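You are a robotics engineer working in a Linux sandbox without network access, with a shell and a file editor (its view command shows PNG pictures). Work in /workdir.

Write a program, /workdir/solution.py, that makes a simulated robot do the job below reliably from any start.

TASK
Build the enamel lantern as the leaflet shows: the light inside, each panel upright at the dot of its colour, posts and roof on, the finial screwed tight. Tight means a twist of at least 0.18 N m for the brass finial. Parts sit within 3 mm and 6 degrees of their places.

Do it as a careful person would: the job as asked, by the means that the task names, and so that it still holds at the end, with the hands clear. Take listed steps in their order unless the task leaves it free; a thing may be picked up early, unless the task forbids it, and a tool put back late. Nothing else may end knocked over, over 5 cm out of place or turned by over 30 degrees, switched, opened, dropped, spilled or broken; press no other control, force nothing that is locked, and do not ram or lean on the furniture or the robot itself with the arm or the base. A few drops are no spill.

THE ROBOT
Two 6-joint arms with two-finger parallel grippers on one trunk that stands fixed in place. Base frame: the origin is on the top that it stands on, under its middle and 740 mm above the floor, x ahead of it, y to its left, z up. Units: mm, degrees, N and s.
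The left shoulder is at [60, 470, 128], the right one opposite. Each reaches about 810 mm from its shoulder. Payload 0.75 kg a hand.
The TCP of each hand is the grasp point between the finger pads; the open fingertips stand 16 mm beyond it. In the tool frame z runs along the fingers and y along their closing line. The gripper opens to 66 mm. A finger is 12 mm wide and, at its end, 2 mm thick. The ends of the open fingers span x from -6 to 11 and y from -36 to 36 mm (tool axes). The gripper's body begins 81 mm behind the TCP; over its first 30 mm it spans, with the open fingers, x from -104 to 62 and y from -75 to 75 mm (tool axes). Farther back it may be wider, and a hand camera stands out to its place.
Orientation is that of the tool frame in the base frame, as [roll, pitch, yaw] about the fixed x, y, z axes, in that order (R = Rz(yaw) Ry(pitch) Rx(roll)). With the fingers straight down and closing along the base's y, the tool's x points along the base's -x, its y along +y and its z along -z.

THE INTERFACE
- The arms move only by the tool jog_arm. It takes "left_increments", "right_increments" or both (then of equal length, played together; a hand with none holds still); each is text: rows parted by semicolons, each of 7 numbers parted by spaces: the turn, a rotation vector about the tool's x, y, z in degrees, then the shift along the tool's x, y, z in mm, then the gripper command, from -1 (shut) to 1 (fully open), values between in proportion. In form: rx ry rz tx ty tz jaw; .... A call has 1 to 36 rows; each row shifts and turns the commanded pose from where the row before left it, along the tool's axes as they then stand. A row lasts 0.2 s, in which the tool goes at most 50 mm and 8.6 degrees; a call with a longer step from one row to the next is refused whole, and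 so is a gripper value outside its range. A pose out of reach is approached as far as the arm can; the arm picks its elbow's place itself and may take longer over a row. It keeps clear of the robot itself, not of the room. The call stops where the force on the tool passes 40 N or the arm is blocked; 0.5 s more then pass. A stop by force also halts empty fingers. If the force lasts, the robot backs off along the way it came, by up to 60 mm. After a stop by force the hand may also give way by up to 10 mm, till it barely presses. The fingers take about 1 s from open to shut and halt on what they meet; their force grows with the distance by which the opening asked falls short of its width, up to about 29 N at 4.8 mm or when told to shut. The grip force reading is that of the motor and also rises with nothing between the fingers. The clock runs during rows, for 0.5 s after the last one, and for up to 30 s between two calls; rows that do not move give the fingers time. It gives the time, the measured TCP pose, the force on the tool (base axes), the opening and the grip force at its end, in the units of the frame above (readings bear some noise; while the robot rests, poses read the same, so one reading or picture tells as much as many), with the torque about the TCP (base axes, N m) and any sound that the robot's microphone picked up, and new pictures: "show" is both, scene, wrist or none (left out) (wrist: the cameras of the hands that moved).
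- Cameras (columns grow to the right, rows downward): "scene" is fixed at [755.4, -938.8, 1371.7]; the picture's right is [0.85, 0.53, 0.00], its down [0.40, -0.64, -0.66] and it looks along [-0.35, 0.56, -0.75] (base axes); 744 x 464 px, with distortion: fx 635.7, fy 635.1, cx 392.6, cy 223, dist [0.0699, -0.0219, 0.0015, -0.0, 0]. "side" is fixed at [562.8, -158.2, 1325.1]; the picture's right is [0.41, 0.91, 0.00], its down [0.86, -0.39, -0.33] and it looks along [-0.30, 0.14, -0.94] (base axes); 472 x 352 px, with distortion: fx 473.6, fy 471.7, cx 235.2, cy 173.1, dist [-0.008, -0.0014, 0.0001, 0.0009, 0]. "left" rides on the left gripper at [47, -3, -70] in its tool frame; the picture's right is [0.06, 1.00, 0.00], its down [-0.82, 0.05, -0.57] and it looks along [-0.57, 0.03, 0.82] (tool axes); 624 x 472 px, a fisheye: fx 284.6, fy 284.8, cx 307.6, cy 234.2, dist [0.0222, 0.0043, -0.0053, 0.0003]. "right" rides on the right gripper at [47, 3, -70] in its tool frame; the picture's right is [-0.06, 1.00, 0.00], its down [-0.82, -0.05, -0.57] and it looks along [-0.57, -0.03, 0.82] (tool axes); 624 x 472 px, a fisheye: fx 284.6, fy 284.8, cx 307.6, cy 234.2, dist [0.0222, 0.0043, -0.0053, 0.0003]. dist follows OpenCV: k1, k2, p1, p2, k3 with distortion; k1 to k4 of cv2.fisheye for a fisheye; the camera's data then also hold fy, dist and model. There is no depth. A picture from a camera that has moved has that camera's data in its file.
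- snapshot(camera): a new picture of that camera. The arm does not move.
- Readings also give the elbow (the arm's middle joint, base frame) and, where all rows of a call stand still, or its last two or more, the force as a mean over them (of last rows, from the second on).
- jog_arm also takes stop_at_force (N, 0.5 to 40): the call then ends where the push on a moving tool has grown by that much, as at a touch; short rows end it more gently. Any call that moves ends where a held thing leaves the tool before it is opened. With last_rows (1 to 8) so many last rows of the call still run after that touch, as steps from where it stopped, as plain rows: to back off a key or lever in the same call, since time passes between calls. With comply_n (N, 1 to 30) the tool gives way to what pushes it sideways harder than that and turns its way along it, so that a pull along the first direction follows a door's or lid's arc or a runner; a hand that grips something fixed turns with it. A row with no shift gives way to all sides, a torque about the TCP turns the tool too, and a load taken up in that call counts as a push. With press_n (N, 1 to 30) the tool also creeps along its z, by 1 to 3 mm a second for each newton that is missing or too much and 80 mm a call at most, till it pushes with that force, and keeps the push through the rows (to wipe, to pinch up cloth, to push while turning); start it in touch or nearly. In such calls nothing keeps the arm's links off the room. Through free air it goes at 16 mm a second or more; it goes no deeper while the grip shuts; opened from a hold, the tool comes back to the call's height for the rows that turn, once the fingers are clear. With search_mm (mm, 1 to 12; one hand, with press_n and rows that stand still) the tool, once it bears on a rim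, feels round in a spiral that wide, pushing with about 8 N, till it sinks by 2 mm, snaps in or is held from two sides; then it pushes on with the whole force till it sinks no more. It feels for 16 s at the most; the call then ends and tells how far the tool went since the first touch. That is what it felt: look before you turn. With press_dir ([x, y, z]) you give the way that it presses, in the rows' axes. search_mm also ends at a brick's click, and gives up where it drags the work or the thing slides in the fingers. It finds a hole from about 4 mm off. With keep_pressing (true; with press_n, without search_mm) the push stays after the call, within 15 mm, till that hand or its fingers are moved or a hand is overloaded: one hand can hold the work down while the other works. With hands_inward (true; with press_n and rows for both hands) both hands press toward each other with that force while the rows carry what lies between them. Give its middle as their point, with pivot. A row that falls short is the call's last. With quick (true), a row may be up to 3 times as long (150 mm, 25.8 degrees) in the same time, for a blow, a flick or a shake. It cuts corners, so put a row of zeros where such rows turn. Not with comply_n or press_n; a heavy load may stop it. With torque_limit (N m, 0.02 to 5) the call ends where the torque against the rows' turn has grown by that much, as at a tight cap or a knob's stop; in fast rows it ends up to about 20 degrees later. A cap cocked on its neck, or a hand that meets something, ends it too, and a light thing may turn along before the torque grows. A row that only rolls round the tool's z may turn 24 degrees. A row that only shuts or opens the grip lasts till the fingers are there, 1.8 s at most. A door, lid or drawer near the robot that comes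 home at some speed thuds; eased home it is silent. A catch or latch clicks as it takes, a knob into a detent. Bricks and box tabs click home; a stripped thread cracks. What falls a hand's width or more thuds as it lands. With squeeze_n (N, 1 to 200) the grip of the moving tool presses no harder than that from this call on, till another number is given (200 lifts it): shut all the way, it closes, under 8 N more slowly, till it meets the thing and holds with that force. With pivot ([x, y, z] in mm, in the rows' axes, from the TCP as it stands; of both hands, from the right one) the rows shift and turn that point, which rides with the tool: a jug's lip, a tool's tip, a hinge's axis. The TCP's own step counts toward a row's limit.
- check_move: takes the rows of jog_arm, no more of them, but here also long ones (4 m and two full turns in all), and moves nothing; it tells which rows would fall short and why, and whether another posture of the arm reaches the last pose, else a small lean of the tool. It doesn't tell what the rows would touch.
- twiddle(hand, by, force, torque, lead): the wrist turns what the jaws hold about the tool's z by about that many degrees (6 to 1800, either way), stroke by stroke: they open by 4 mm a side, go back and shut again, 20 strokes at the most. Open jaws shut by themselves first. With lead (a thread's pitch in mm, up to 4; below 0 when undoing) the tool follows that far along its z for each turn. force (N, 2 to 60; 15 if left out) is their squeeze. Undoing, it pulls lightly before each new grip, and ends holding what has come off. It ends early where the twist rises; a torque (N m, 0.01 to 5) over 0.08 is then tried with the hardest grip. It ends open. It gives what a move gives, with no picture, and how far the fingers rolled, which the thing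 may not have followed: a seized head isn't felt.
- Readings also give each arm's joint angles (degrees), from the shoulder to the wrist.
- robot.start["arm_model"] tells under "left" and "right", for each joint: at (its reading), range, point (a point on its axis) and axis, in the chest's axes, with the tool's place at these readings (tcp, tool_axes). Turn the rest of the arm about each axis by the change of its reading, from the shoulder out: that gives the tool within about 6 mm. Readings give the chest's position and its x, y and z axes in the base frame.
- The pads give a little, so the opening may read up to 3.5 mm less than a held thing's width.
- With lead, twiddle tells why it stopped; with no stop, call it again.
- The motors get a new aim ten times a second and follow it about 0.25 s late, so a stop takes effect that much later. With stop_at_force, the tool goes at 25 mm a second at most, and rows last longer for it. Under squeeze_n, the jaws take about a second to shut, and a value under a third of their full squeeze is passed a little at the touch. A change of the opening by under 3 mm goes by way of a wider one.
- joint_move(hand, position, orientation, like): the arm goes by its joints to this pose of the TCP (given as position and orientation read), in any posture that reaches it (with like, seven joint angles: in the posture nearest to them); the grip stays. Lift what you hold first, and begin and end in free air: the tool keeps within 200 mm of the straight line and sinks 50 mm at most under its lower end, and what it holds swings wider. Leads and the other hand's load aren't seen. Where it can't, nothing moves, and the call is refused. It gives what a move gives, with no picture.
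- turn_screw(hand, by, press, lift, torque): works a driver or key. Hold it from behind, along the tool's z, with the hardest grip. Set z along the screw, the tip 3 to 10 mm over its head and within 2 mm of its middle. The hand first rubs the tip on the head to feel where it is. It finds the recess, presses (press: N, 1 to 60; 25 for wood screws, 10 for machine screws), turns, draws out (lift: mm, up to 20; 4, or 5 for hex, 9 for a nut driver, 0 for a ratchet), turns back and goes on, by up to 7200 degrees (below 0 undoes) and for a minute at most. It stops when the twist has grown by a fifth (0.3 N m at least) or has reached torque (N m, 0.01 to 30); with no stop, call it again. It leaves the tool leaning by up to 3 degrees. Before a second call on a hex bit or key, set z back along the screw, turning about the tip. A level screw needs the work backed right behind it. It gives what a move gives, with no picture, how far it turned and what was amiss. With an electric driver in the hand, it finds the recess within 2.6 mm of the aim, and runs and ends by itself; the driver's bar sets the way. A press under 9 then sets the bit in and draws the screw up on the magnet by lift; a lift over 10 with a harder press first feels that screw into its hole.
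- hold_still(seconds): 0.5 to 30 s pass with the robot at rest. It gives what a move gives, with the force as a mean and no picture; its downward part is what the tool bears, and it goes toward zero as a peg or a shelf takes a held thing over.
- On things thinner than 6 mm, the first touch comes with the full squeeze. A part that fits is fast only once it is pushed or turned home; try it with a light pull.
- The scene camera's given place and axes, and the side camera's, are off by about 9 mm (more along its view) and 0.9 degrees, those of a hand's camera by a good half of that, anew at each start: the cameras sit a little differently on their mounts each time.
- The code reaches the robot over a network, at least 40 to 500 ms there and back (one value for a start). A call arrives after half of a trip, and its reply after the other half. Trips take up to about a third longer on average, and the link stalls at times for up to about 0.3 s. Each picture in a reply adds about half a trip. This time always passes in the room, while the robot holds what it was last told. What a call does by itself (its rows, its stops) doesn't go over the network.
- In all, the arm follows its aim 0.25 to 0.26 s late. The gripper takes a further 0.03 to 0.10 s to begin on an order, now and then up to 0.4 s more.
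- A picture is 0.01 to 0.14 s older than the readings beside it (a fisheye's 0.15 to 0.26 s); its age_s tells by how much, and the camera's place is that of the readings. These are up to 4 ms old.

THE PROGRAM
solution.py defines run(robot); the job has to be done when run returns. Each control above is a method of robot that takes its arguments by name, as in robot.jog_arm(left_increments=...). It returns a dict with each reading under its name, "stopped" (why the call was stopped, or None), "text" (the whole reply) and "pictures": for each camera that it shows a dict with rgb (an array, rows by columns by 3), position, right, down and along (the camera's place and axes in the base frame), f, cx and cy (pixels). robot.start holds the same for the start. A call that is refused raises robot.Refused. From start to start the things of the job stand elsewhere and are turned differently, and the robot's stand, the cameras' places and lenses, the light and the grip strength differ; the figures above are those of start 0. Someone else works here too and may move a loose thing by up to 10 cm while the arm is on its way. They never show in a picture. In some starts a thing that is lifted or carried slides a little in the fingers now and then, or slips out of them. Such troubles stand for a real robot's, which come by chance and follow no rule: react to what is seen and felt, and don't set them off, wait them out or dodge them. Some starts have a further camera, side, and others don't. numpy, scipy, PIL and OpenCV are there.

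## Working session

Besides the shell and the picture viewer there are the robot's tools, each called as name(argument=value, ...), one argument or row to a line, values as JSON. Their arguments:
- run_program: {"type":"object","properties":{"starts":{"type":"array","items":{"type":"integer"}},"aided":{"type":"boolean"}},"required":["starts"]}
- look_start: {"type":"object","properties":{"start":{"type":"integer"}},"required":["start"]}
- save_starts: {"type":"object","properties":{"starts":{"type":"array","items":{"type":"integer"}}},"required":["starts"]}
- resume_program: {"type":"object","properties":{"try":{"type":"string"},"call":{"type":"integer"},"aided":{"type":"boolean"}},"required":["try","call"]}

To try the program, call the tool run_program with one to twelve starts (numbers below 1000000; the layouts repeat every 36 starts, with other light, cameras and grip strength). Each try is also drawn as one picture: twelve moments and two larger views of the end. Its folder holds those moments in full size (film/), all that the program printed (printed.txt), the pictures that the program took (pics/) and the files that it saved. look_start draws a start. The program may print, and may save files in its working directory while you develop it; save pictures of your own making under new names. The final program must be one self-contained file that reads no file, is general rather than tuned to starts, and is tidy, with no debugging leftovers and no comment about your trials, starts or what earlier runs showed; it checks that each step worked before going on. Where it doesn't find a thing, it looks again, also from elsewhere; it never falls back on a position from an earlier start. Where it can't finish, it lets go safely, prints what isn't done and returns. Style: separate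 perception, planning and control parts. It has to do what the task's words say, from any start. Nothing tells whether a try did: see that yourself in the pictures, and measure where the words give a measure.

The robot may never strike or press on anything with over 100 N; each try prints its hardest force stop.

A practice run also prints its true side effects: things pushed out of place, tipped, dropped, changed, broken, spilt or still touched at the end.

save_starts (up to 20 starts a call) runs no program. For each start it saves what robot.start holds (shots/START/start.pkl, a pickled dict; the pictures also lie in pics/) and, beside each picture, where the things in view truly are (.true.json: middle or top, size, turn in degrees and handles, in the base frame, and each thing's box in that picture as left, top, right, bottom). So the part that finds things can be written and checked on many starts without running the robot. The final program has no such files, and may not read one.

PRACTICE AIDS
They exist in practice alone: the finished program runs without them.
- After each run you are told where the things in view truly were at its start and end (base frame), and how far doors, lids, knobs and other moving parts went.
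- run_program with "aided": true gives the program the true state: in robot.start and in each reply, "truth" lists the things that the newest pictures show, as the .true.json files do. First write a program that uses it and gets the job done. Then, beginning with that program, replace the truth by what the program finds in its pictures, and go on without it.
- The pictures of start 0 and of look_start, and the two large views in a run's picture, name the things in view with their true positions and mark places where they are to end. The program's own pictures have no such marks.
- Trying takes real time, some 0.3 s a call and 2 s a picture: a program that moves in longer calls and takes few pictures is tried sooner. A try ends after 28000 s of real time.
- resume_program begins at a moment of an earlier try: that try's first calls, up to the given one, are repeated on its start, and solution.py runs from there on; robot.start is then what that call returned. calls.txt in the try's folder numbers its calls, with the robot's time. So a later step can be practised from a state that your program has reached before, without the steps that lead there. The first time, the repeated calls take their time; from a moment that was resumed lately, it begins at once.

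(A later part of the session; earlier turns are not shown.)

```bash
cd /workdir; cat src/35_parts.py src/90_job.py
```

```text
BASE = Base()
TRAY_TOP = 10.0


def rings(radii, heights, count=8):
    return np.array([r * spoke + z * Z for r in radii for z in heights
                     for spoke in heading(np.arange(count) * 360 / count + z)])


def grid(xs, ys, zs):
    return np.array(list(itertools.product(xs, ys, zs)), float)


def grip(height, lean, roll=0, yaw=0):
    """The tool's pose in a part's frame with the pads across its axis at this height."""
    rotation = tool_rotation(yaw, lean, roll)
    return frame(rotation, height * Z - rotation @ PAD)


def grips(height, leans):
    return [grip(height, lean) for lean in leans]


class Part:
    """A loose part.  Its frame lies in the middle of its bottom, with z up as it is to stand.

    Each kind has a width between the fingers, grips to fit it by, balls that stand in for it when
    carried, stances in which it is laid out, and marks: (colour, weight, points) that tell it from
    its surroundings.  Its entry is the height above its seat at which it starts into the lantern."""
    turns = range(0, 360, 15)  # the turns about z that leave it the same
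    run_up, aside = 30.0, 0.0  # how far above its entry and out from it the hand takes aim
    bite = 4.5  # how far past its entry it must be to count as started in
    release, short = -2.0, 4.5  # the height above its seat to which it is led, and how far short it may stop
    slop = (0.3, 0.3, 0.1, 4, 4, 1.5)  # the twist by which it may differ from a stance
    give = (0.5, 8, 0.5, 3, 0.3, 4)  # the twist by which it may shift between the pads
    gape = 14.0  # by how much the fingers open wider than it
    leeway = (3.5, 3, 3)  # how far the hand may be off its grip
    raising_grips = []  # those by which it can be taken lying and set down standing
    table_grips = []  # those by which it can be moved on the table
    stances, lying = [np.eye(4)], []  # how it stands on the table, and how it lies there
    topples = False  # whether it may lie from the start
    holder, picture = None, None

    def __init__(self, solid):
        self.solids, self.middle, self.height = [solid], solid.pose[:3, 3], 2 * solid.half[2]

    @property
    def opening(self):
        return self.width + self.gape

    def foot_marks(self, eye):
        """Further marks that tell, from this eye, just where it ends."""
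        return []

    def tipped(self, tilt, rise, step):
        """Stances with the axis tilted and the middle that high above the table."""
        return [shifted(spun(yaw) @ spun(tilt, Y), rise * Z) @ frame(position=-self.middle)
                for yaw in range(0, 360, step)]

    def rests(self, fallen=False):
        """Its stances on the table and on a tray."""
        stances = self.stances + self.lying * (fallen or self.topples)
        return [shifted(stance, level * Z) for level in (0, TRAY_TOP) for stance in stances]


class Lathe(Part):
    """A round part.  profile runs up its outside as (radius, height); each of its bands is a
    circle on it as (radius, height, normal, outward, tint), the directions as (radial, axial)."""
    profile, tint, bands = (), ANY, ()

    def __init__(self):
        self.profile = np.array(self.profile, float)
        super().__init__(Solid.cylinder(self.profile[:, 0].max(), 0, self.profile[-1, 1]))
        self.runs = np.diff(self.profile, axis=0)
        self.normals = unit(self.runs[:, ::-1] * [1, -1])

    def edges(self, eye):
        spokes = heading(bearing(eye) + np.arange(0, 360, 9))

        def facing(normal, radius, height):
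            return normal[0] * (spokes @ eye - radius) + normal[1] * (eye[2] - height) > 0

        def circle(radius, height, outward, tint):
            return Edges.of(radius * spokes + height * Z, np.cross(Z, spokes),
                            outward[0] * spokes + outward[1] * Z, tint)

        pieces = []
        for k, (normal, corner) in enumerate(zip(self.normals, self.profile)):
            cosine = (normal @ corner - normal[1] * eye[2]) / (normal[0] * norm(eye[:2]) + 1e-9)
            if abs(cosine) < 1:
                for spoke in heading(bearing(eye) + np.degrees(np.arccos(cosine)) * np.array([-1, 1])):
                    a, b, outward = (r * spoke + z * Z for r, z in (corner, self.profile[k + 1], normal))
                    pieces.append(Edges.line(a, b, outward, self.tint, int(norm(b - a) / 3) + 1))
            before = self.normals[k - 1]
            if k and self.runs[k] @ before < 0:
                folds = facing(normal, *corner) != facing(before, *corner)
                pieces.append(circle(*corner, normal + before, self.tint).where(folds))
        outline = Edges.join(pieces)
        rays = outline.points[:, None] + np.arange(-30, 31, 2)[:, None] * unit(outline.points - eye)[:, None]
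        depth = np.interp(rays[..., 2], *self.profile.T[::-1], 0, 0) - norm(rays[..., :2], axis=2)
        return Edges.join([outline.where(depth.max(1) < 0.6), *(
            circle(radius, height, outward, tint).where(facing(normal, *(0.15 * norm(eye) * np.array(normal)
                                                                        + (radius, height))))
            for radius, height, normal, outward, tint in self.bands)])


class Light(Lathe):
    name, width, tint, topples = "light", 39.0, BRIGHT, True
    entry, gape = Base.ROD_TOP - Base.PLATE, 24.0
    slop = (12, 12, 0.1, 4, 4, 4)
    profile = ((0, 0), (19.6, 0), (19.3, 32), (18, 34.3), (8.8, 37.6), (0, 37.61))
    bands = ((4.5, 37.6, (0, 1), (-1, 0), BRIGHT), (4.5, 0, (0, -1), (-1, 0), BRIGHT),
             (19.6, 8.2, (1, 0), (0, -1), (0.5, 0.3, -0.8)))

    def __init__(self):
        super().__init__()
        self.stances, self.lying = self.stances + self.tipped(26, 20, 60), self.tipped(90, 19.6, 30)
        around = np.vstack([rings((27,), (0, 19, 36)), rings((14,), (-8, 45))])
        self.marks = [("cream", 0.7, rings((16,), (14, 22, 31))), ("cream", -0.6, around),
                      ("pale", 0.7, rings((17,), (2, 18, 31))), ("pale", -0.6, around)]
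        self.balls = np.array([[0, 0, 19, 24.0]])
        self.grips = self.table_grips = grips(25, (50, 55, 45, 0, -45, 90, -90))
        self.raising_grips = grips(25, (50, -45))


class Finial(Lathe):
    name, width, tint, topples = "finial", 26.5, GLOSSY, True
    THREAD_START, PITCH = 182.4, 1.25
    entry, bite, run_up = Base.ROD_TOP - THREAD_START, 2.8, 20.0
    gape, give, leeway = 20.0, (0.2, 0.5, 0.2, 2, 0.3, 3), (1.8, 2.5, 1.7)
    slop = (12, 12, 0.1, 4, 4, 4)
    profile = ((0, 0), (11.2, 0), (11.2, 3), (13.25, 6.3), (13.25, 16), (11, 19.3), (6.2, 22.5), (8.4, 28.4),
               (5.2, 34.6), (1.4, 38.5), (0, 39))

    def __init__(self):
        super().__init__()
        self.stances, self.lying = self.stances + self.tipped(111, 12, 30), self.tipped(90, 13.25, 30)
        self.marks = [("brass", 1, np.vstack([rings((10,), (3, 10, 16)), rings((4,), (27, 32), 6)])),
                      ("brass", -0.8, np.vstack([rings((18,), (3, 16)), rings((13,), (25, 35)), rings((8,), (-6,))]))]
        self.balls = np.array([[0, 0, 11, 15.0], [0, 0, 30, 9]])
        self.grips = [frame(tool_rotation(0), (2.5, 0, 20))]
        self.raising_grips = grips(12, (42, -45, -52, -58))
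        self.table_grips = grips(12, (0, 25)) + self.raising_grips + grips(12, (90, -90, 110, -110, 125, -125))


class Post(Lathe):
    name, width, tint = "post", 16.0, RED
    entry, aside, release = Base.PIN_TOP - Base.RAIL_TOP, 14.0, 12.0
    holder = Solid.cylinder(4, -10, 24)
    give = (0.5, 2, 0.4, 0.7, 0.2, 3)
    profile = ((0, 0), (6.9, 0), (7.9, 1), (7.9, 104), (6.9, 105), (0, 105))
    bands = ((7.9, 6, (1, 0), (0, -1), (0, 1, 0)), (7.9, 15, (1, 0), (0, 1), (0, 1, 0)))

    def __init__(self):
        super().__init__()
        self.lying = self.tipped(90, 7.9, 10)
        self.marks = [("red", 1, rings((5,), (20, 45, 70, 90, 102), 4)),
                      ("red", -0.7, rings((13,), (20, 60, 100, 112), 6))]
        self.balls = ball_row((0, 0, 8, 8), (0, 0, 97, 8), 10)
        self.grips = grips(97, (-25, -35, -15, -45, 0))
        self.raising_grips = grips(97, (-45, -55, 45))
        self.table_grips = self.grips + self.raising_grips + [
            grip(height, lean) for height in (52, 75, 30) for lean in (90, -90)]

    def foot_marks(self, eye):
        near_side = 7.9 * heading(bearing(eye) + np.arange(-45, 46, 15))
        return [("lacquer", weight, np.vstack([near_side + z * Z for z in heights])) for weight, heights in (
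            (0.6, (3.5, 18, 22, 27)), (-0.5, (-2, -6, -12, -20, -30, -40)), (-0.1, (7.6, 13.4)))]


class Panel(Part):
    """A panel, with x through its faces.  Its picture is painted from ellipses on a ground colour,
    each as (across, up, half width, half height, colour); tint tells the ground from the frame."""
    width, turns = 46.0, (0, 180)
    entry, release = Base.RAIL_TOP - Base.PLATE, 1.0
    slop = (0.2, 1, 5, 4, 4, 1.5)
    holder = Solid.box((-10, -22, -10), (10, 22, 15))
    STRADDLE = 42.0  # the opening that takes in both faces however it leans, and the grips for that
    STRADDLES = [(0.02 * abs(lean) + 0.1 * abs(roll), grip(105, lean, roll, 90))
                 for lean, roll in itertools.product(range(-30, 31, 10), (0, 8, -8))]
    FACE = grid([3.15], np.r_[-21.6, np.linspace(-18, 18, 13), 21.6], np.linspace(3.5, 111.5, 28))

    def __init__(self, name="panel", tint=ANY, ground=None, ellipses=()):
        super().__init__(Solid.box((-3, -23, 0), (3, 23, 114)))
        self.name, self.tint = name, tint
        self.stances, self.lying = [spun(yaw) for yaw in range(0, 180, 10)], self.tipped(90, 3, 10)
        self.enamel = grid([0], np.linspace(-17, 17, 9), np.linspace(22, 104, 18))
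        self.marks = [("enamel", 0.7, grid([0], (-18, -6, 6, 18), (25, 50, 75, 100))),
                      ("brass", 1, np.vstack([grid([0], range(-20, 21, 5), [113]),
                                              grid([0], (-22, 22), (30, 60, 85, 105))])),
                      ("enamel", -0.8, np.vstack([grid([0], (-29, 29), (30, 60, 90, 110)),
                                                  grid((-10, 10), (-15, 0, 15), (115, 125))]))]
        self.balls = np.c_[grid([0], (-20, -7, 7, 20), np.linspace(3, 111, 9)), np.full(36, 3.5)]
        self.raising_grips = [shifted(grip(105, lean), np.sign(lean) * 4.2 * X) for lean in (45, -45, -55)]
        self.grips = grips(102, (0, 8, -10)) + grips(105, (0, 8, -10, 15, 40, -20, -30)) + self.raising_grips
        self.table_grips = self.grips + [shifted(grip(57, 90), 2.2 * X)]
        if ground:
            _, across, up = self.FACE.T
            paint = np.tile(np.array(ground, float), (len(up), 1))
            for y, z, wide, high, colour in ellipses:
                paint += ramp(np.hypot((across - y) / wide, (up - z) / high), 1.12, 0.88)[:, None] * (colour - paint)
            paint[(abs(across) > 20.2) | (abs(up - 58.1) > 51.1)] = 100, 78, 38
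            self.picture = paint.reshape(15, 28, 3)

    def edges(self, eye):
        """At a grazing angle the brass frame mirrors its background, so only the enamel's edge counts."""
        half, axes = np.array([2.9, 23, 57]), np.eye(3)
        slant = abs(eye[0]) / norm(eye - self.middle)
        front = {(k, way): way * (eye - self.middle)[k] > half[k] for k in range(3) for way in (-1, 1)}
        pieces = []
        for (i, a), (j, b) in itertools.combinations(front, 2):
            rim, top = front[i, a] != front[j, b], (j, b) == (2, 1)
            if i != j and (rim and (top or slant > 0.22 or front[1, -1] or front[1, 1]) or top and front[i, a]):
                outward, along = a * axes[i] + b * axes[j], axes[3 - i - j] * half
                at = self.middle + outward * half
                pieces.append(Edges.line(at - along, at + along, outward, GLOSSY if rim else ANY,
                                         int(norm(along) / 4) + 7))
        if slant > 0.06:
            face, side, end = [3.15 * np.sign(eye[0]), 0, 58.1], 20.2 * Y, 51.1 * Z
            pieces += [Edges.line(face + out - along, face + out + along, out, self.tint, int(norm(along) / 3) + 6)
                       for out, along in [(side, end), (-side, end), (-end, side), (end, side)][:3 + (slant > 0.22)]]
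        return Edges.join(pieces)


class Roof(Part):
    """The roof, with x toward a corner."""
    name, width, turns = "roof", 34.0, range(0, 360, 60)
    SEAT = 127.7
    entry, gape, give = 53.0, 24.0, (1.5, 6, 5, 3, 0.5, 4)
    slop = (1, 1, 4, 4, 4, 1.5)
    RIB = np.array([(90, 0, 12.8), (72, 0, 14.5), (54, 0, 18.8), (36, 0, 24.6), (22, 0, 31.7)])
    hub = Solid.cylinder(17, 20, 46)

    def __init__(self):
        super().__init__(Solid.cylinder(90, 0, 16))
        self.solids += [Solid.cylinder(55, 0, 24), self.hub]
        self.height = 46.0
        self.stances = [spun(yaw) for yaw in range(0, 60, 4)]
        ribs = np.vstack([self.RIB @ turn(a * Z).T for a in self.turns])
        faces = np.vstack([self.RIB * [0.8, 1, 1] @ turn((a + 30) * Z).T for a in self.turns])
        self.marks = [("teal", 1, faces), ("brass", 0.6, ribs), ("brass", 0.3, rings((11,), (46,))),
                      ("teal", -0.5, 88 * heading(Base.SIDES) + 10 * Z)]
        self.balls = np.c_[np.vstack([rings((84,), (8,), 24), rings((50,), (12,), 8)]), np.full(32, 8.0)]
        self.grips = self.table_grips = [grip(41, lean, yaw=yaw) for lean in (0, 15, -15, 30, -30) for yaw in (30, 0)]

    def edges(self, eye):
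        pieces = []
        for angle in self.turns:
            rib = self.RIB @ turn(angle * Z).T
            for a, b in zip(rib, rib[1:]):
                side = unit(np.cross(b - a, eye - a))
                if unit(eye - a) @ unit(np.cross(heading(angle + 90), b - a)) > 0.15:
                    pieces += [Edges.line(a + 1.3 * way, b + 1.3 * way, way, GOLDEN, 4) for way in (side, -side)]
            if eye[2] > 0.4 * norm(eye):
                pieces.append(Edges.line((81.2, -40, 10), (81.2, 40, 10), X, ANY, 12).turned(turn((angle + 30) * Z)))
        top = [Edges.circle(46 * Z, 17, ANY, 30), Edges.circle(46 * Z, 4.65, BRIGHT, 12, -1)]
        return Edges.join([Edges.join(pieces).seen_past([self.hub], eye), *top] if pieces else top)


class Roofed:
    """The base and the roof as one shape, given the parts that are fitted, each with its seat."""

    def __init__(self, riders):
        self.seat = next(seat for part, seat in riders if part is ROOF)
        self.solids = [solid.moved(seat) for part, seat in riders for solid in part.solids]
        self.finial = [solid.moved(seat) for part, seat in riders if part is FINIAL for solid in part.solids]

    def edges(self, eye):
        roof = ROOF.edges(carry(inv(self.seat), eye)).moved(self.seat)
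        return Edges.join([BASE.edges(eye).seen_past(self.solids, eye), roof.seen_past(self.finial, eye)])


LIGHT, FINIAL, POST, ROOF, ANY_PANEL = Light(), Finial(), Post(), Roof(), Panel()
PINK, IVORY, NAVY, OCHRE = (143, 86, 78), (160, 142, 112), (43, 36, 52), (150, 120, 70)
PANELS = {
    "yellow": Panel("yellow panel", ANY, (146, 116, 25), [
        (0, 91.5, 12, 12, PINK), (0, 62, 8.8, 8.8, IVORY), (0, 33, 12, 12, PINK),
        (0, 91.5, 4.5, 4.5, OCHRE), (0, 62, 3.8, 3.8, OCHRE), (0, 33, 4.5, 4.5, OCHRE)]),
    "blue": Panel("blue panel", (-0.5, -0.35, 0.75), (20, 21, 66), [
        (0, 99.5, 6.4, 6.4, (112, 20, 12)), (-10.5, 55, 8, 7, IVORY), (11, 52, 8.5, 8.5, IVORY),
        (-0.5, 56, 3.5, 14, IVORY)]),
    "teal": Panel("teal panel", (-0.78, 0.15, 0.55), (26, 65, 64), [
        (-4, 93.5, 11.5, 9, NAVY), (8.5, 87, 6.5, 9, NAVY), (0.7, 63, 13, 8, (45, 60, 30)),
        (-4, 35, 11.5, 9, NAVY), (8.5, 28.5, 6.5, 9, NAVY)]),
}




# ----------------------------------------------------------------------------------------------
# The job
# ----------------------------------------------------------------------------------------------

class Job:
    """Does what is to be done next by the state of the world, so that it goes on from any mishap."""
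    MISHAPS_IN_A_ROW, MISHAPS = 5, 20

    def __init__(self, robot):
        self.hands = {side: Hand(robot, side) for side in ("right", "left")}
        self.arms = {side: hand.arm for side, hand in self.hands.items()}
        for hand in self.hands.values():
            calibrate_mount(hand.arm, [hand.view()])
        self.world = World()
        self.surveyor = Surveyor(self.hands, self.world)
        self.fitter = Fitter(self.surveyor)
        self.steps, self.twist, self.checked = None, None, False
        self.mishaps = 0  # since the last step that worked

    def fetch(self, part, way):
        """Gets a part of this kind into a hand that can lead it along the way."""
        world, surveyor, fitter = self.world, self.surveyor, self.fitter
        if part in (LIGHT, FINIAL) and world.loose(part)[0].home is None:
            surveyor.locate(world.loose(part)[0])
        for _ in range(3):
            plan = plan_fetch(self.arms.values(), world, world.loose(part), way)
            surveyor.use(plan.side)
            if part in (LIGHT, ROOF) and plan.way is way:  # once in the hand, these hide the rod
                surveyor.see_lantern(fitter.arrive(way[2] @ plan.spin @ plan.hold))
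            fitter.pick(plan.thing, plan.hold)
            fitter.spin = plan.spin
            if plan.way is way:
                return
            log('staging', plan.side, plan.way[-1][:3, 3], angle_between(plan.hold[:3, 2], -Z))
            fitter.set_down(plan.way[-1])
        raise Trouble(f"the {part.name} cannot be brought to its place")

    def install(self, part, seat):
        if self.surveyor.hand.thing is None:
            if part is ROOF or part is POST and not self.world.fitted(Post):
                self.set_upright()
            self.fetch(part, way_in(part, self.world.base_pose @ seat))
        self.fitter.lead_in(seat)
        self.fitter.put_home()

    def set_upright(self):
        """Straightens the panels that lean in their slots, till none does."""
        for _ in range(7):
            leaning = self.surveyor.audit()
            if not leaning:
                return
            for panel in leaning:
                self.fitter.straighten(panel)
        raise Trouble("a panel does not stay upright")

    def fault(self):
        """Looks the roofed lantern over and tells what is wrong with it, if anything."""
        leaning, roof = self.surveyor.audit_roofed(), self.world.roof
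        if leaning:
            return f"a {leaning[0]} leans under the roof"
        if norm(roof.seat[:3, 3] - ROOF.SEAT * Z) > 3 or abs(wrapped(bearing(roof.seat[:3, 0]), 60)) > 5:
            return "the roof does not sit in its place"
        return None

    def check_roof(self):
        """Takes the roof off again if anything is wrong under it."""
        fault = self.fault()
        if fault:
            roof = self.world.roof
            way = way_down(roof.home, RUN_UP + TRAY_TOP)
            plan = plan_transfer(self.arms.values(), self.world, [roof], way, ROOF.grips, 2)
            if plan is not None:
                self.surveyor.use(plan.side)
                self.fitter.pick(roof, plan.hold)
            raise Trouble(fault)
        self.checked = True

    def screw(self):
        """Screws the finial tight with the hand that is over it, else with one that reaches it."""
        finial, = self.world.fitted(Finial)
        way = way_down(finial.pose, FINIAL.run_up)
        if norm((self.surveyor.hand.pose - way[0] @ FINIAL.grips[0])[:3, 3]) > 15:
            side, hold = plan_approach(self.surveyor.arms(), self.world, finial, way, [(0, FINIAL.grips[0])], FULL_OPENING)
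            self.surveyor.use(side).asked_opening = FULL_OPENING
            self.surveyor.see_lantern(self.fitter.arrive(way[0] @ hold))
        self.twist = Screwer(self.surveyor, finial).screw()

    def recover(self):
        """Gets clear after a mishap and finds out where things are now."""
        world, surveyor, hand = self.world, self.surveyor, self.surveyor.hand
        self.fitter.back_off()
        if hand.thing is not None and (self.mishaps > 2 or hand.thing.part is ROOF):
            self.fitter.put_back()
        surveyor.find_lantern()
        for thing in [thing for thing in world.things if thing.lost]:
            surveyor.locate(thing)
            for part, seat in self.steps:
                off = inv(world.base_pose @ seat) @ thing.pose
                if part is thing.part and world.is_open(part, seat) and norm(off[:3, 3]) < 4 and off[2, 2] > 0.98:
                    thing.seat = nearest_turn(seat, seat @ off, part.turns[1])

    def open_steps(self):
        return [(part, seat) for part, seat in self.steps if self.world.is_open(part, seat)]

    def advance(self):
        """Does the next step."""
        if self.steps is None:
            self.surveyor.calibrate()
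            self.surveyor.take_stock()
            self.steps = leaflet_steps(self.world, self.arms)
            return
        mark(self)
        if self.mishaps:
            self.recover()
        if self.world.roof and not self.checked:
            self.check_roof()
        elif self.open_steps():
            self.install(*self.open_steps()[0])
        else:
            self.screw()

    def build(self):
        """Builds the lantern; raises Trouble when the mishaps get too many."""
        spare = self.MISHAPS
        while self.twist is None:
            try:
                self.advance()
                self.mishaps = 0
            except Trouble as trouble:
                log('MISHAP', trouble)
                self.mishaps, spare = self.mishaps + 1, spare - 1
                if self.mishaps >= self.MISHAPS_IN_A_ROW or not spare:
                    raise
                print(f"Trying again: {trouble}.")
        mark(self)
        fault = self.fault()
        if fault:
            raise Trouble(fault)

    def clear_away(self):
        """Puts back what is still in the hand and takes the hand out of the way."""
        hand = self.surveyor.hand
        if self.steps is not None:
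            self.fitter.back_off()
        if hand.thing is not None:
            self.fitter.put_back()
        self.surveyor.park()

    def left_undone(self):
        if self.steps is None:
            return ["all of it"]
        return [f"fitting a {part.name}" for part, _ in self.open_steps()] + ["tightening the finial"] * (not self.twist)


def run(robot):
    job = Job(robot)
    try:
        job.build()
        print(f"The lantern is built; its finial took a twist of {job.twist:.2f} N m.")
    except Trouble as trouble:
        print(f"The lantern is not finished: {trouble}.  Not done: {', '.join(job.left_undone()) or 'mending that'}.")
    try:
        job.clear_away()
    except Trouble as trouble:
        print(f"The hand could not be taken clear: {trouble}.")
```

```bash
cd /workdir; cat src/50_planning.py
```

```text
# ----------------------------------------------------------------------------------------------
# Planning
# ----------------------------------------------------------------------------------------------

ROW_SHIFT, ROW_TURN = 42.0, 11.0  # the most that the tool goes in one row
TRANSIT_MARGIN = 16.0


def gaps(balls, solids):
    """Each ball's distance from the nearest solid, up to 50 mm."""
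    least = np.full(len(balls), 50.0)
    low, high = balls[:, :3].min(0) - 90, balls[:, :3].max(0) + 90
    for solid in solids:
        middle = solid.pose[:3, 3]
        if norm(np.clip(middle, low, high) - middle) < norm(solid.half):
            least = np.minimum(least, solid.distance(balls[:, :3]) - balls[:, 3])
    return least


def carry_balls(pose, balls):
    return np.c_[carry(pose, balls[:, :3]), balls[:, 3]]


def link_balls(arm, joints):
    corner, elbow, wrist, _ = arm.links(joints + arm.offsets)
    across = 28 * unit(np.cross(Z, wrist - arm.shoulder))
    return np.vstack([*((*(at + side), 32) for at in (corner, elbow) for side in (across, -across)),
                      ball_row((*elbow, 42), (*wrist, 36), 7)])


def straight(arm, start, pose, count):
    """Readings at so many even steps of the tool's straight way to a pose; None if out of range."""
    first = arm.pose(start)
    swing = twist(inv(first) @ pose)[:3]
    path = [arm.joints(frame(first[:3, :3] @ turn(swing * part), first[:3, 3] * (1 - part) + pose[:3, 3] * part),
                       spare=-4) for part in np.linspace(0, 1, count + 1)[1:]]
    return None if any(joints is None for joints in path) else [start, *path]


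def rows_needed(arm, a, b):
    poses = [arm.drawn_pose(joints) for joints in np.linspace(a, b, 4)]
    steps = np.array([twist(inv(p) @ q) for p, q in zip(poses, poses[1:])])
    return 3 * max(norm(steps[:, :3], axis=1).max() / ROW_TURN, norm(steps[:, 3:], axis=1).max() / ROW_SHIFT)


class Router:
    """Finds ways for an arm among solids, with its fingers at an opening and a load in them."""

    def __init__(self, arm, solids, opening, load=np.zeros((0, 4))):
        self.arm, self.solids = arm, solids
        self.balls = np.vstack([finger_balls(opening), BODY_BALLS, load])

    def clearance(self, *postures):
        balls = [b for joints in postures for b in (carry_balls(self.arm.pose(joints), self.balls),
                                                    link_balls(self.arm, joints))]
        return gaps(np.vstack(balls), self.solids).min()

    def column(self, joints):
        """The readings on the way up from here, as far as that is free.  It veers where that gains room."""
        column, room = [joints], self.clearance(joints)
        least = min(room - 2.5, TRANSIT_MARGIN)
        for _ in range(24):
            options, pose = [], self.arm.pose(column[-1])
            for veer in (0 * X, *5 * heading(np.arange(0, 360, 90))):
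                above = self.arm.stretched_joints(shifted(pose, 12 * Z + veer), spare=-4)
                if above is not None and abs(above - column[-1]).max() < 15:
                    options.append((self.clearance(above) - 0.2 * norm(veer), above))
                    if options[0][0] > min(room + 1.5, TRANSIT_MARGIN + 4):
                        break
            room, above = max(options, key=lambda option: option[0], default=(-np.inf, None))
            if room < least:
                break
            column.append(above)
        return column

    def is_free(self, a, b, margin):
        count = int(3.5 * rows_needed(self.arm, a, b)) + 2
        postures = np.linspace(a, b, count)
        return all(self.clearance(*postures[k::4]) > margin for k in range(min(4, count)))

    def route(self, start, goal, margins=(TRANSIT_MARGIN, TRANSIT_MARGIN / 2)):
        """The legs of a short free way, each a list of readings; None if there is none."""
        columns = None
        for margin in margins:
            if self.is_free(start, goal, margin):
                return [[start, goal]]
            columns = columns or (self.column(start), self.column(goal))
            legs = self.detour(*columns, margin)
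            if legs:
                return legs
        return None

    def any_route(self, start, goal):
        """The same, by way of the arm's rest if there is no shorter one, or else with little room."""
        legs = self.route(start, goal)
        if legs is None:
            there, back = (self.route(a, b) or self.route(a, b, [TRANSIT_MARGIN / 4])
                           for a, b in ((start, self.arm.rest), (self.arm.rest, goal)))
            legs = there + back if there and back else None
        return legs

    def detour(self, up, down, margin):
        """Up one column, across by way of at most two further points, and down the other."""
        def exits(column):
            free = [k for k, joints in enumerate(column) if self.clearance(joints) > margin + 1]
            return sorted({*free[:1], *free[1::3], *free[-1:]})

        rises, falls = exits(up), exits(down)
        if not rises or not falls:
            return None
        nodes = [up[k] for k in rises] + [down[k] for k in falls] + self.waypoints(up[0], down[0], margin)
        size, first = len(nodes), len(rises)
        places = np.array([self.arm.drawn_pose(joints)[:3, 3] for joints in nodes])
        cost = 3 + np.hypot(norm(places[:, None] - places, axis=2) / ROW_SHIFT,
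                            norm(np.array(nodes)[:, None] - nodes, axis=2) / ROW_TURN / 2)
        enter, leave = np.full(size, np.inf), np.full(size, np.inf)
        enter[:first], leave[first:first + len(falls)] = 0.3 * np.array(rises), 0.3 * np.array(falls)
        tested = set()
        while len(tested) < 400:
            totals, steps = enter, []
            for _ in range(3):
                options = totals[:, None] + np.where(np.eye(size), 0, cost)
                steps.append(options.argmin(0))
                totals = options.min(0)
            if np.isinf((totals + leave).min()):
                break
            way = [int((totals + leave).argmin())]
            for step in reversed(steps):
                way.insert(0, int(step[way[0]]))
            hops = [(a, b) for a, b in zip(way, way[1:]) if a != b]
            for a, b in set(hops) - tested:
                tested.add((a, b))
                if not self.is_free(nodes[a], nodes[b], margin):
                    cost[a, b] = np.inf
            if all(np.isfinite(cost[hop]) for hop in hops):
                legs = [up[:rises[way[0]] + 1], *([nodes[a], nodes[b]] for a, b in hops),
                        down[falls[way[-1] - first]::-1]]
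                return [leg for leg in legs if len(leg) > 1]
        return None

    def waypoints(self, start, goal, margin):
        points = []
        for part, up, angle in itertools.product((0.3, 0.7), (0, 70, 150), (None, 0, 90, 180, 270)):
            offset = up * Z + (0 if angle is None else 100 * heading(angle))
            joints = self.arm.joints(shifted(self.arm.pose(start + part * (goal - start)), offset))
            if joints is not None and self.clearance(joints) > margin + 4:
                points.append(joints)
        return points


def look_pose(arm, target, rotation, distance, above=12):
    """The tool's pose that shows the target so many degrees above the picture's middle."""
    ray = rotation @ arm.mount[:3, :3] @ turn(above * X) @ Z
    return frame(rotation, target - distance * ray - rotation @ arm.mount[:3, 3])


def look_options(router, target, distance, leans=(-15, 5, 25), rolls=(-20, 0, 20)):
    """Readings at which the camera sees the target from that far."""
    options = []
    for yaw, lean, roll in itertools.product(range(-180, 180, 30), leans, rolls):
        joints = router.arm.joints(look_pose(router.arm, target, tool_rotation(yaw, lean, roll), distance), 4)
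        if joints is not None and abs(joints[5]) < 125 and router.clearance(joints) > TRANSIT_MARGIN + 4:
            options.append(joints)
    return options


def spread_out(options, features, count):
    """So many options whose features lie far apart, the first option among them."""
    features = np.array(features)
    chosen = [0]
    while len(chosen) < min(count, len(options)):
        chosen.append(int(norm(features[:, None] - features[chosen], axis=2).min(1).argmax()))
    return [options[k] for k in chosen]


def viewpoints(router, start, target, distance, count, **angles):
    """Up to so many readings that show the target from different sides, one of them near the start."""
    options = sorted(look_options(router, target, distance, **angles), key=lambda joints: abs(joints - start).max())
    eyes = [(router.arm.pose(joints) @ router.arm.mount)[:3, 3] for joints in options]
    return spread_out(options, eyes, count) if options else []


def tour(start, postures):
    """The postures in the order that takes the least turning."""
    return min(itertools.permutations(postures),
               key=lambda order: abs(np.diff([start, *order], axis=0)).max(1).sum())


RUN_UP, HOVER = 30.0, 4.0  # how far above a part or its seat the hand takes aim, and checks its aim


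@dataclass(eq=False)
class Thing:
    """One of the kit's parts and what is known of it."""
    part: Part
    pose: np.ndarray
    seat: np.ndarray = None  # its pose in the base's frame, once it is fitted
    home: np.ndarray = None  # where it was taken from the table
    lost: bool = False  # whether it has to be sought before its pose can be trusted

    def __str__(self):
        return self.part.name

    @property
    def solids(self):
        return [solid.moved(self.pose) for solid in self.part.solids]

    @property
    def middle(self):
        return carry(self.pose, self.part.middle)


class World:
    """What is known of the table."""
    UNSEEN = Solid.box((-100, -420, -400), (400, 420, 195))  # where things may stand before they are found

    def __init__(self):
        self.base_pose, self.dots = None, None
        self.things, self.clutter = [], []
        self.spots = None  # where a thing can be set down; known once the table has been surveyed

    def set_base(self, pose):
        self.base_pose = pose
        for thing in self.fitted():
            thing.pose = pose @ thing.seat

    def set_seat(self, thing, pose):
        thing.pose, thing.seat = pose, inv(self.base_pose) @ pose

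    def fitted(self, kind=Part):
        return [thing for thing in self.things if thing.seat is not None and isinstance(thing.part, kind)]

    def riders(self):
        return [(thing.part, thing.seat) for thing in self.fitted()]

    @property
    def roof(self):
        """The roof once it is on, else None."""
        return next(iter(self.fitted(Roof)), None)

    def loose(self, part):
        return [thing for thing in self.things if thing.seat is None and thing.part is part]

    def is_open(self, part, seat):
        return not any(thing.part is part and norm(thing.seat[:2, 3] - seat[:2, 3]) < 20 for thing in self.fitted())

    def thing_solids(self, without=None):
        return [solid for thing in self.things if thing is not without and not thing.lost for solid in thing.solids]

    def solids(self, without=None):
        return [solid.moved(self.base_pose) for solid in BASE.solids] + self.thing_solids(without)

    def obstacles(self, without=None):
        if self.spots is None:
            return [TABLE, *FIXTURES, self.UNSEEN]
        lost = [solid for thing in self.things if thing.lost for solid in thing.solids]
        return [TABLE, *FIXTURES, *self.clutter, *lost, *self.solids(without)]


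def leaflet_steps(world, arms):
    """The parts and their seats in the leaflet's order.  Round the base the places farthest from the
    arm come first, so that the hand need not reach over what is built."""
    def far_first(side, seat):
        far = max(range(6), key=lambda k: norm((world.base_pose @ seat(k))[:3, 3] - arms[side].shoulder))
        return (far + np.array([0, 1, -1, 2, -2, 3])) % 6

    return [(LIGHT, frame(position=BASE.PLATE * Z)),
            *((PANELS[world.dots[k]], BASE.slot(k)) for k in far_first("right", BASE.slot)),
            *((POST, BASE.pin(k)) for k in far_first("left", BASE.pin)),
            (ROOF, frame(position=ROOF.SEAT * Z)), (FINIAL, frame(position=FINIAL.THREAD_START * Z))]


def way_in(part, goal):
    """A part's poses on its way to a goal: where it takes aim, where it turns straight down, where
    its aim is checked, and where it is let go."""
    offsets = ((part.aside, 0, part.entry + part.run_up), (0, 0, part.entry + 3 * HOVER),
               (0, 0, part.entry + HOVER), (0, 0, max(part.release, 0)))
    return [goal @ frame(position=offset) for offset in offsets]


def way_down(pose, height=RUN_UP):
    return [shifted(pose, height * Z), pose]


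def effort(router, poses, slack, room):
    """How awkward it is to lead the tool through these poses; infinite where that cannot be done with
    so many degrees of slack at the joints and so much room round the hand."""
    corners = []
    for pose in poses:
        corners.append(router.arm.joints(pose, spare=slack))
        if corners[-1] is None:
            return np.inf
    steps = [joints for a, b, p, q in zip(corners, corners[1:], poses, poses[1:])
             for joints in np.linspace(a, b, 2 + int(norm(p[:3, 3] - q[:3, 3]) / 20))]
    gap = router.clearance(*steps)
    spare = np.minimum(corners - JOINT_LOW, JOINT_HIGH - corners).min(0)
    if gap <= room:
        return np.inf
    return 8 / (gap + 1) + ramp(spare, 18, 0).sum() + abs(corners[-1][5]) / 400


def ranked_holds(router, part, way, grip, slack, room=None):
    """The turns of a grip that lead a part along a way, as (effort, hold) with the easiest first."""
    room = max(0.3 * slack, -0.5) if room is None else room
    holds = [spun(angle) @ grip for angle in part.turns]
    rated = [(effort(router, [pose @ hold for pose in way], slack, room), hold) for hold in holds]
    return sorted((pair for pair in rated if np.isfinite(pair[0])), key=lambda pair: pair[0])


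def carrier(arm, world, thing, held):
    """The router for an arm that carries the thing at this pose in the tool frame."""
    return Router(arm, world.obstacles(thing), thing.part.width, carry_balls(held, thing.part.balls))


def plan_delivery(arm, world, thing, held, start, way, spin):
    """The spin, this one if it will do, with which a carried thing gets to a way and along it."""
    placer, router = Router(arm, world.obstacles(thing), thing.part.width + 4), carrier(arm, world, thing, held)
    for slack in (2, -2):
        holds = [hold for _, hold in ranked_holds(placer, thing.part, way, spin @ inv(held), slack)]
        holds.sort(key=lambda hold: not np.allclose(hold @ held, spin))
        for hold in holds[:4]:
            if router.any_route(start, arm.joints(way[0] @ hold, slack)):
                return hold @ held
    return None


# hold: the tool's pose in the part's frame; spin: the part's turn about its axis on the way.
Transfer = namedtuple("Transfer", "side thing hold spin way")


def plan_transfer(arms, world, things, way, choices, slack):
    """The easiest transfer of one of these like things along a way, by one of these grips, with the
    first arm that can do it; None if none can."""
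    part = things[0].part
    for arm in arms:
        options, places = [], {}
        for thing, (rank, choice) in itertools.product(things, enumerate(choices)):
            picker, placer = (Router(arm, world.obstacles(thing), part.width + gap) for gap in (part.gape, 4))
            picks = ranked_holds(picker, part, way_down(thing.pose), choice, slack)[:2]
            if picks and rank not in places:
                places[rank] = ranked_holds(placer, part, way, choice, slack)[:3]
            options += [(a + b + 0.25 * rank, thing, pick, place) for a, pick in picks for b, place in places[rank]]
        for _, thing, pick, place in sorted(options, key=lambda option: option[0])[:12]:
            start, goal = arm.joints(way_down(thing.pose)[0] @ pick), arm.joints(way[0] @ place)
            if (carrier(arm, world, thing, inv(pick)).route(start, goal)
                    and Router(arm, world.obstacles(), part.opening).route(arm.rest, start)):
                return Transfer(arm.side, thing, pick, place @ inv(pick), way)
    return None


def free_spots(world, thing, stances):
    """Ways down to the spots where there is room for the thing in one of these stances, the nearest first."""
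    obstacles = world.obstacles(thing)[1:]
    poses = [shifted(stance, spot) for spot in sorted(world.spots, key=lambda spot: norm(spot - thing.middle))
             for stance in stances]
    return (way_down(pose, RUN_UP + TRAY_TOP) for pose in poses
            if gaps(carry_balls(pose, thing.part.balls), obstacles).min() > 25)


def plan_staging(arms, world, thing, stances, onward, slack):
    """The transfer that sets a thing down in one of these stances, at a spot where it can easily be
    taken by one of the onward grips, each given as (arm, grip); None if there is none."""
    part = thing.part
    routers = {arm: Router(arm, world.obstacles(thing), part.opening) for arm in arms}
    choices = [choice for choice in part.table_grips if any(
        ranked_holds(router, part, way_down(thing.pose), choice, slack) for router in routers.values())]
    for ease in (16, 8) if choices else ():
        downs = (down for down in free_spots(world, thing, stances) if any(
            len(ranked_holds(routers[arm], part, down, choice, ease, 1)) > len(part.turns) / 12 for arm, choice in onward))
        for down in itertools.islice(downs, 25):
            transfer = plan_transfer(arms, world, [thing], down, choices, slack)
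            if transfer:
                return transfer
    return None


def plan_fetch(arms, world, things, way):
    """The next transfer that gets one of these like things toward a way: along it if that can be done,
    else to a spot where the thing is stood up, else to one where it lies the right way for that."""
    thing, part = things[0], things[0].part
    arms = sorted(arms, key=lambda arm: norm(arm.shoulder - thing.middle))
    for slack in (5, 2):
        fitting = [(arm, choice) for arm in arms for choice in part.grips
                   if ranked_holds(Router(arm, world.obstacles(thing), part.width + 4), part, way, choice, slack)]
        transfer = (plan_transfer(arms, world, things, way, part.grips, slack)
                    or plan_staging(arms, world, thing, [np.eye(4)], fitting, slack))
        if transfer:
            return transfer
    transfer = plan_staging(arms, world, thing, part.lying, list(itertools.product(arms, part.raising_grips)), 2)
    if transfer is None:
        raise Trouble(f"the {thing} cannot be brought to its place from where it is")
    return transfer


def wrist_range(arm, pose):
    """The ends of the longest turn about its own axis that the hand can make at this place."""
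    router, joints = Router(arm, FIXTURES, FULL_OPENING), arm.drawn_joints(pose)
    runs = itertools.groupby(range(-160, 161, 10),
                             lambda angle: router.clearance(np.r_[joints[:5], arm.sign * angle]) > 14)
    longest = max((list(run) for free, run in runs if free), key=len)
    return longest[0], longest[-1]


def plan_approach(arms, world, thing, way, choices, opening):
    """The side and the hold with which empty fingers most easily get along a way to a thing that stays
    where it is.  Each choice is (drawback, grip), and the first arm is preferred."""
    options = [(cost + drawback + 3 * rank, arm, hold) for rank, arm in enumerate(arms) for drawback, choice in choices
               for cost, hold in ranked_holds(Router(arm, world.obstacles(thing), opening), thing.part, way, choice, 2)]
    for _, arm, hold in sorted(options, key=lambda option: option[0])[:30]:
        if Router(arm, world.obstacles(), opening).route(arm.rest, arm.joints(way[0] @ hold)):
            return arm.side, hold
    raise Trouble(f"the fingers do not get at the {thing}")
```

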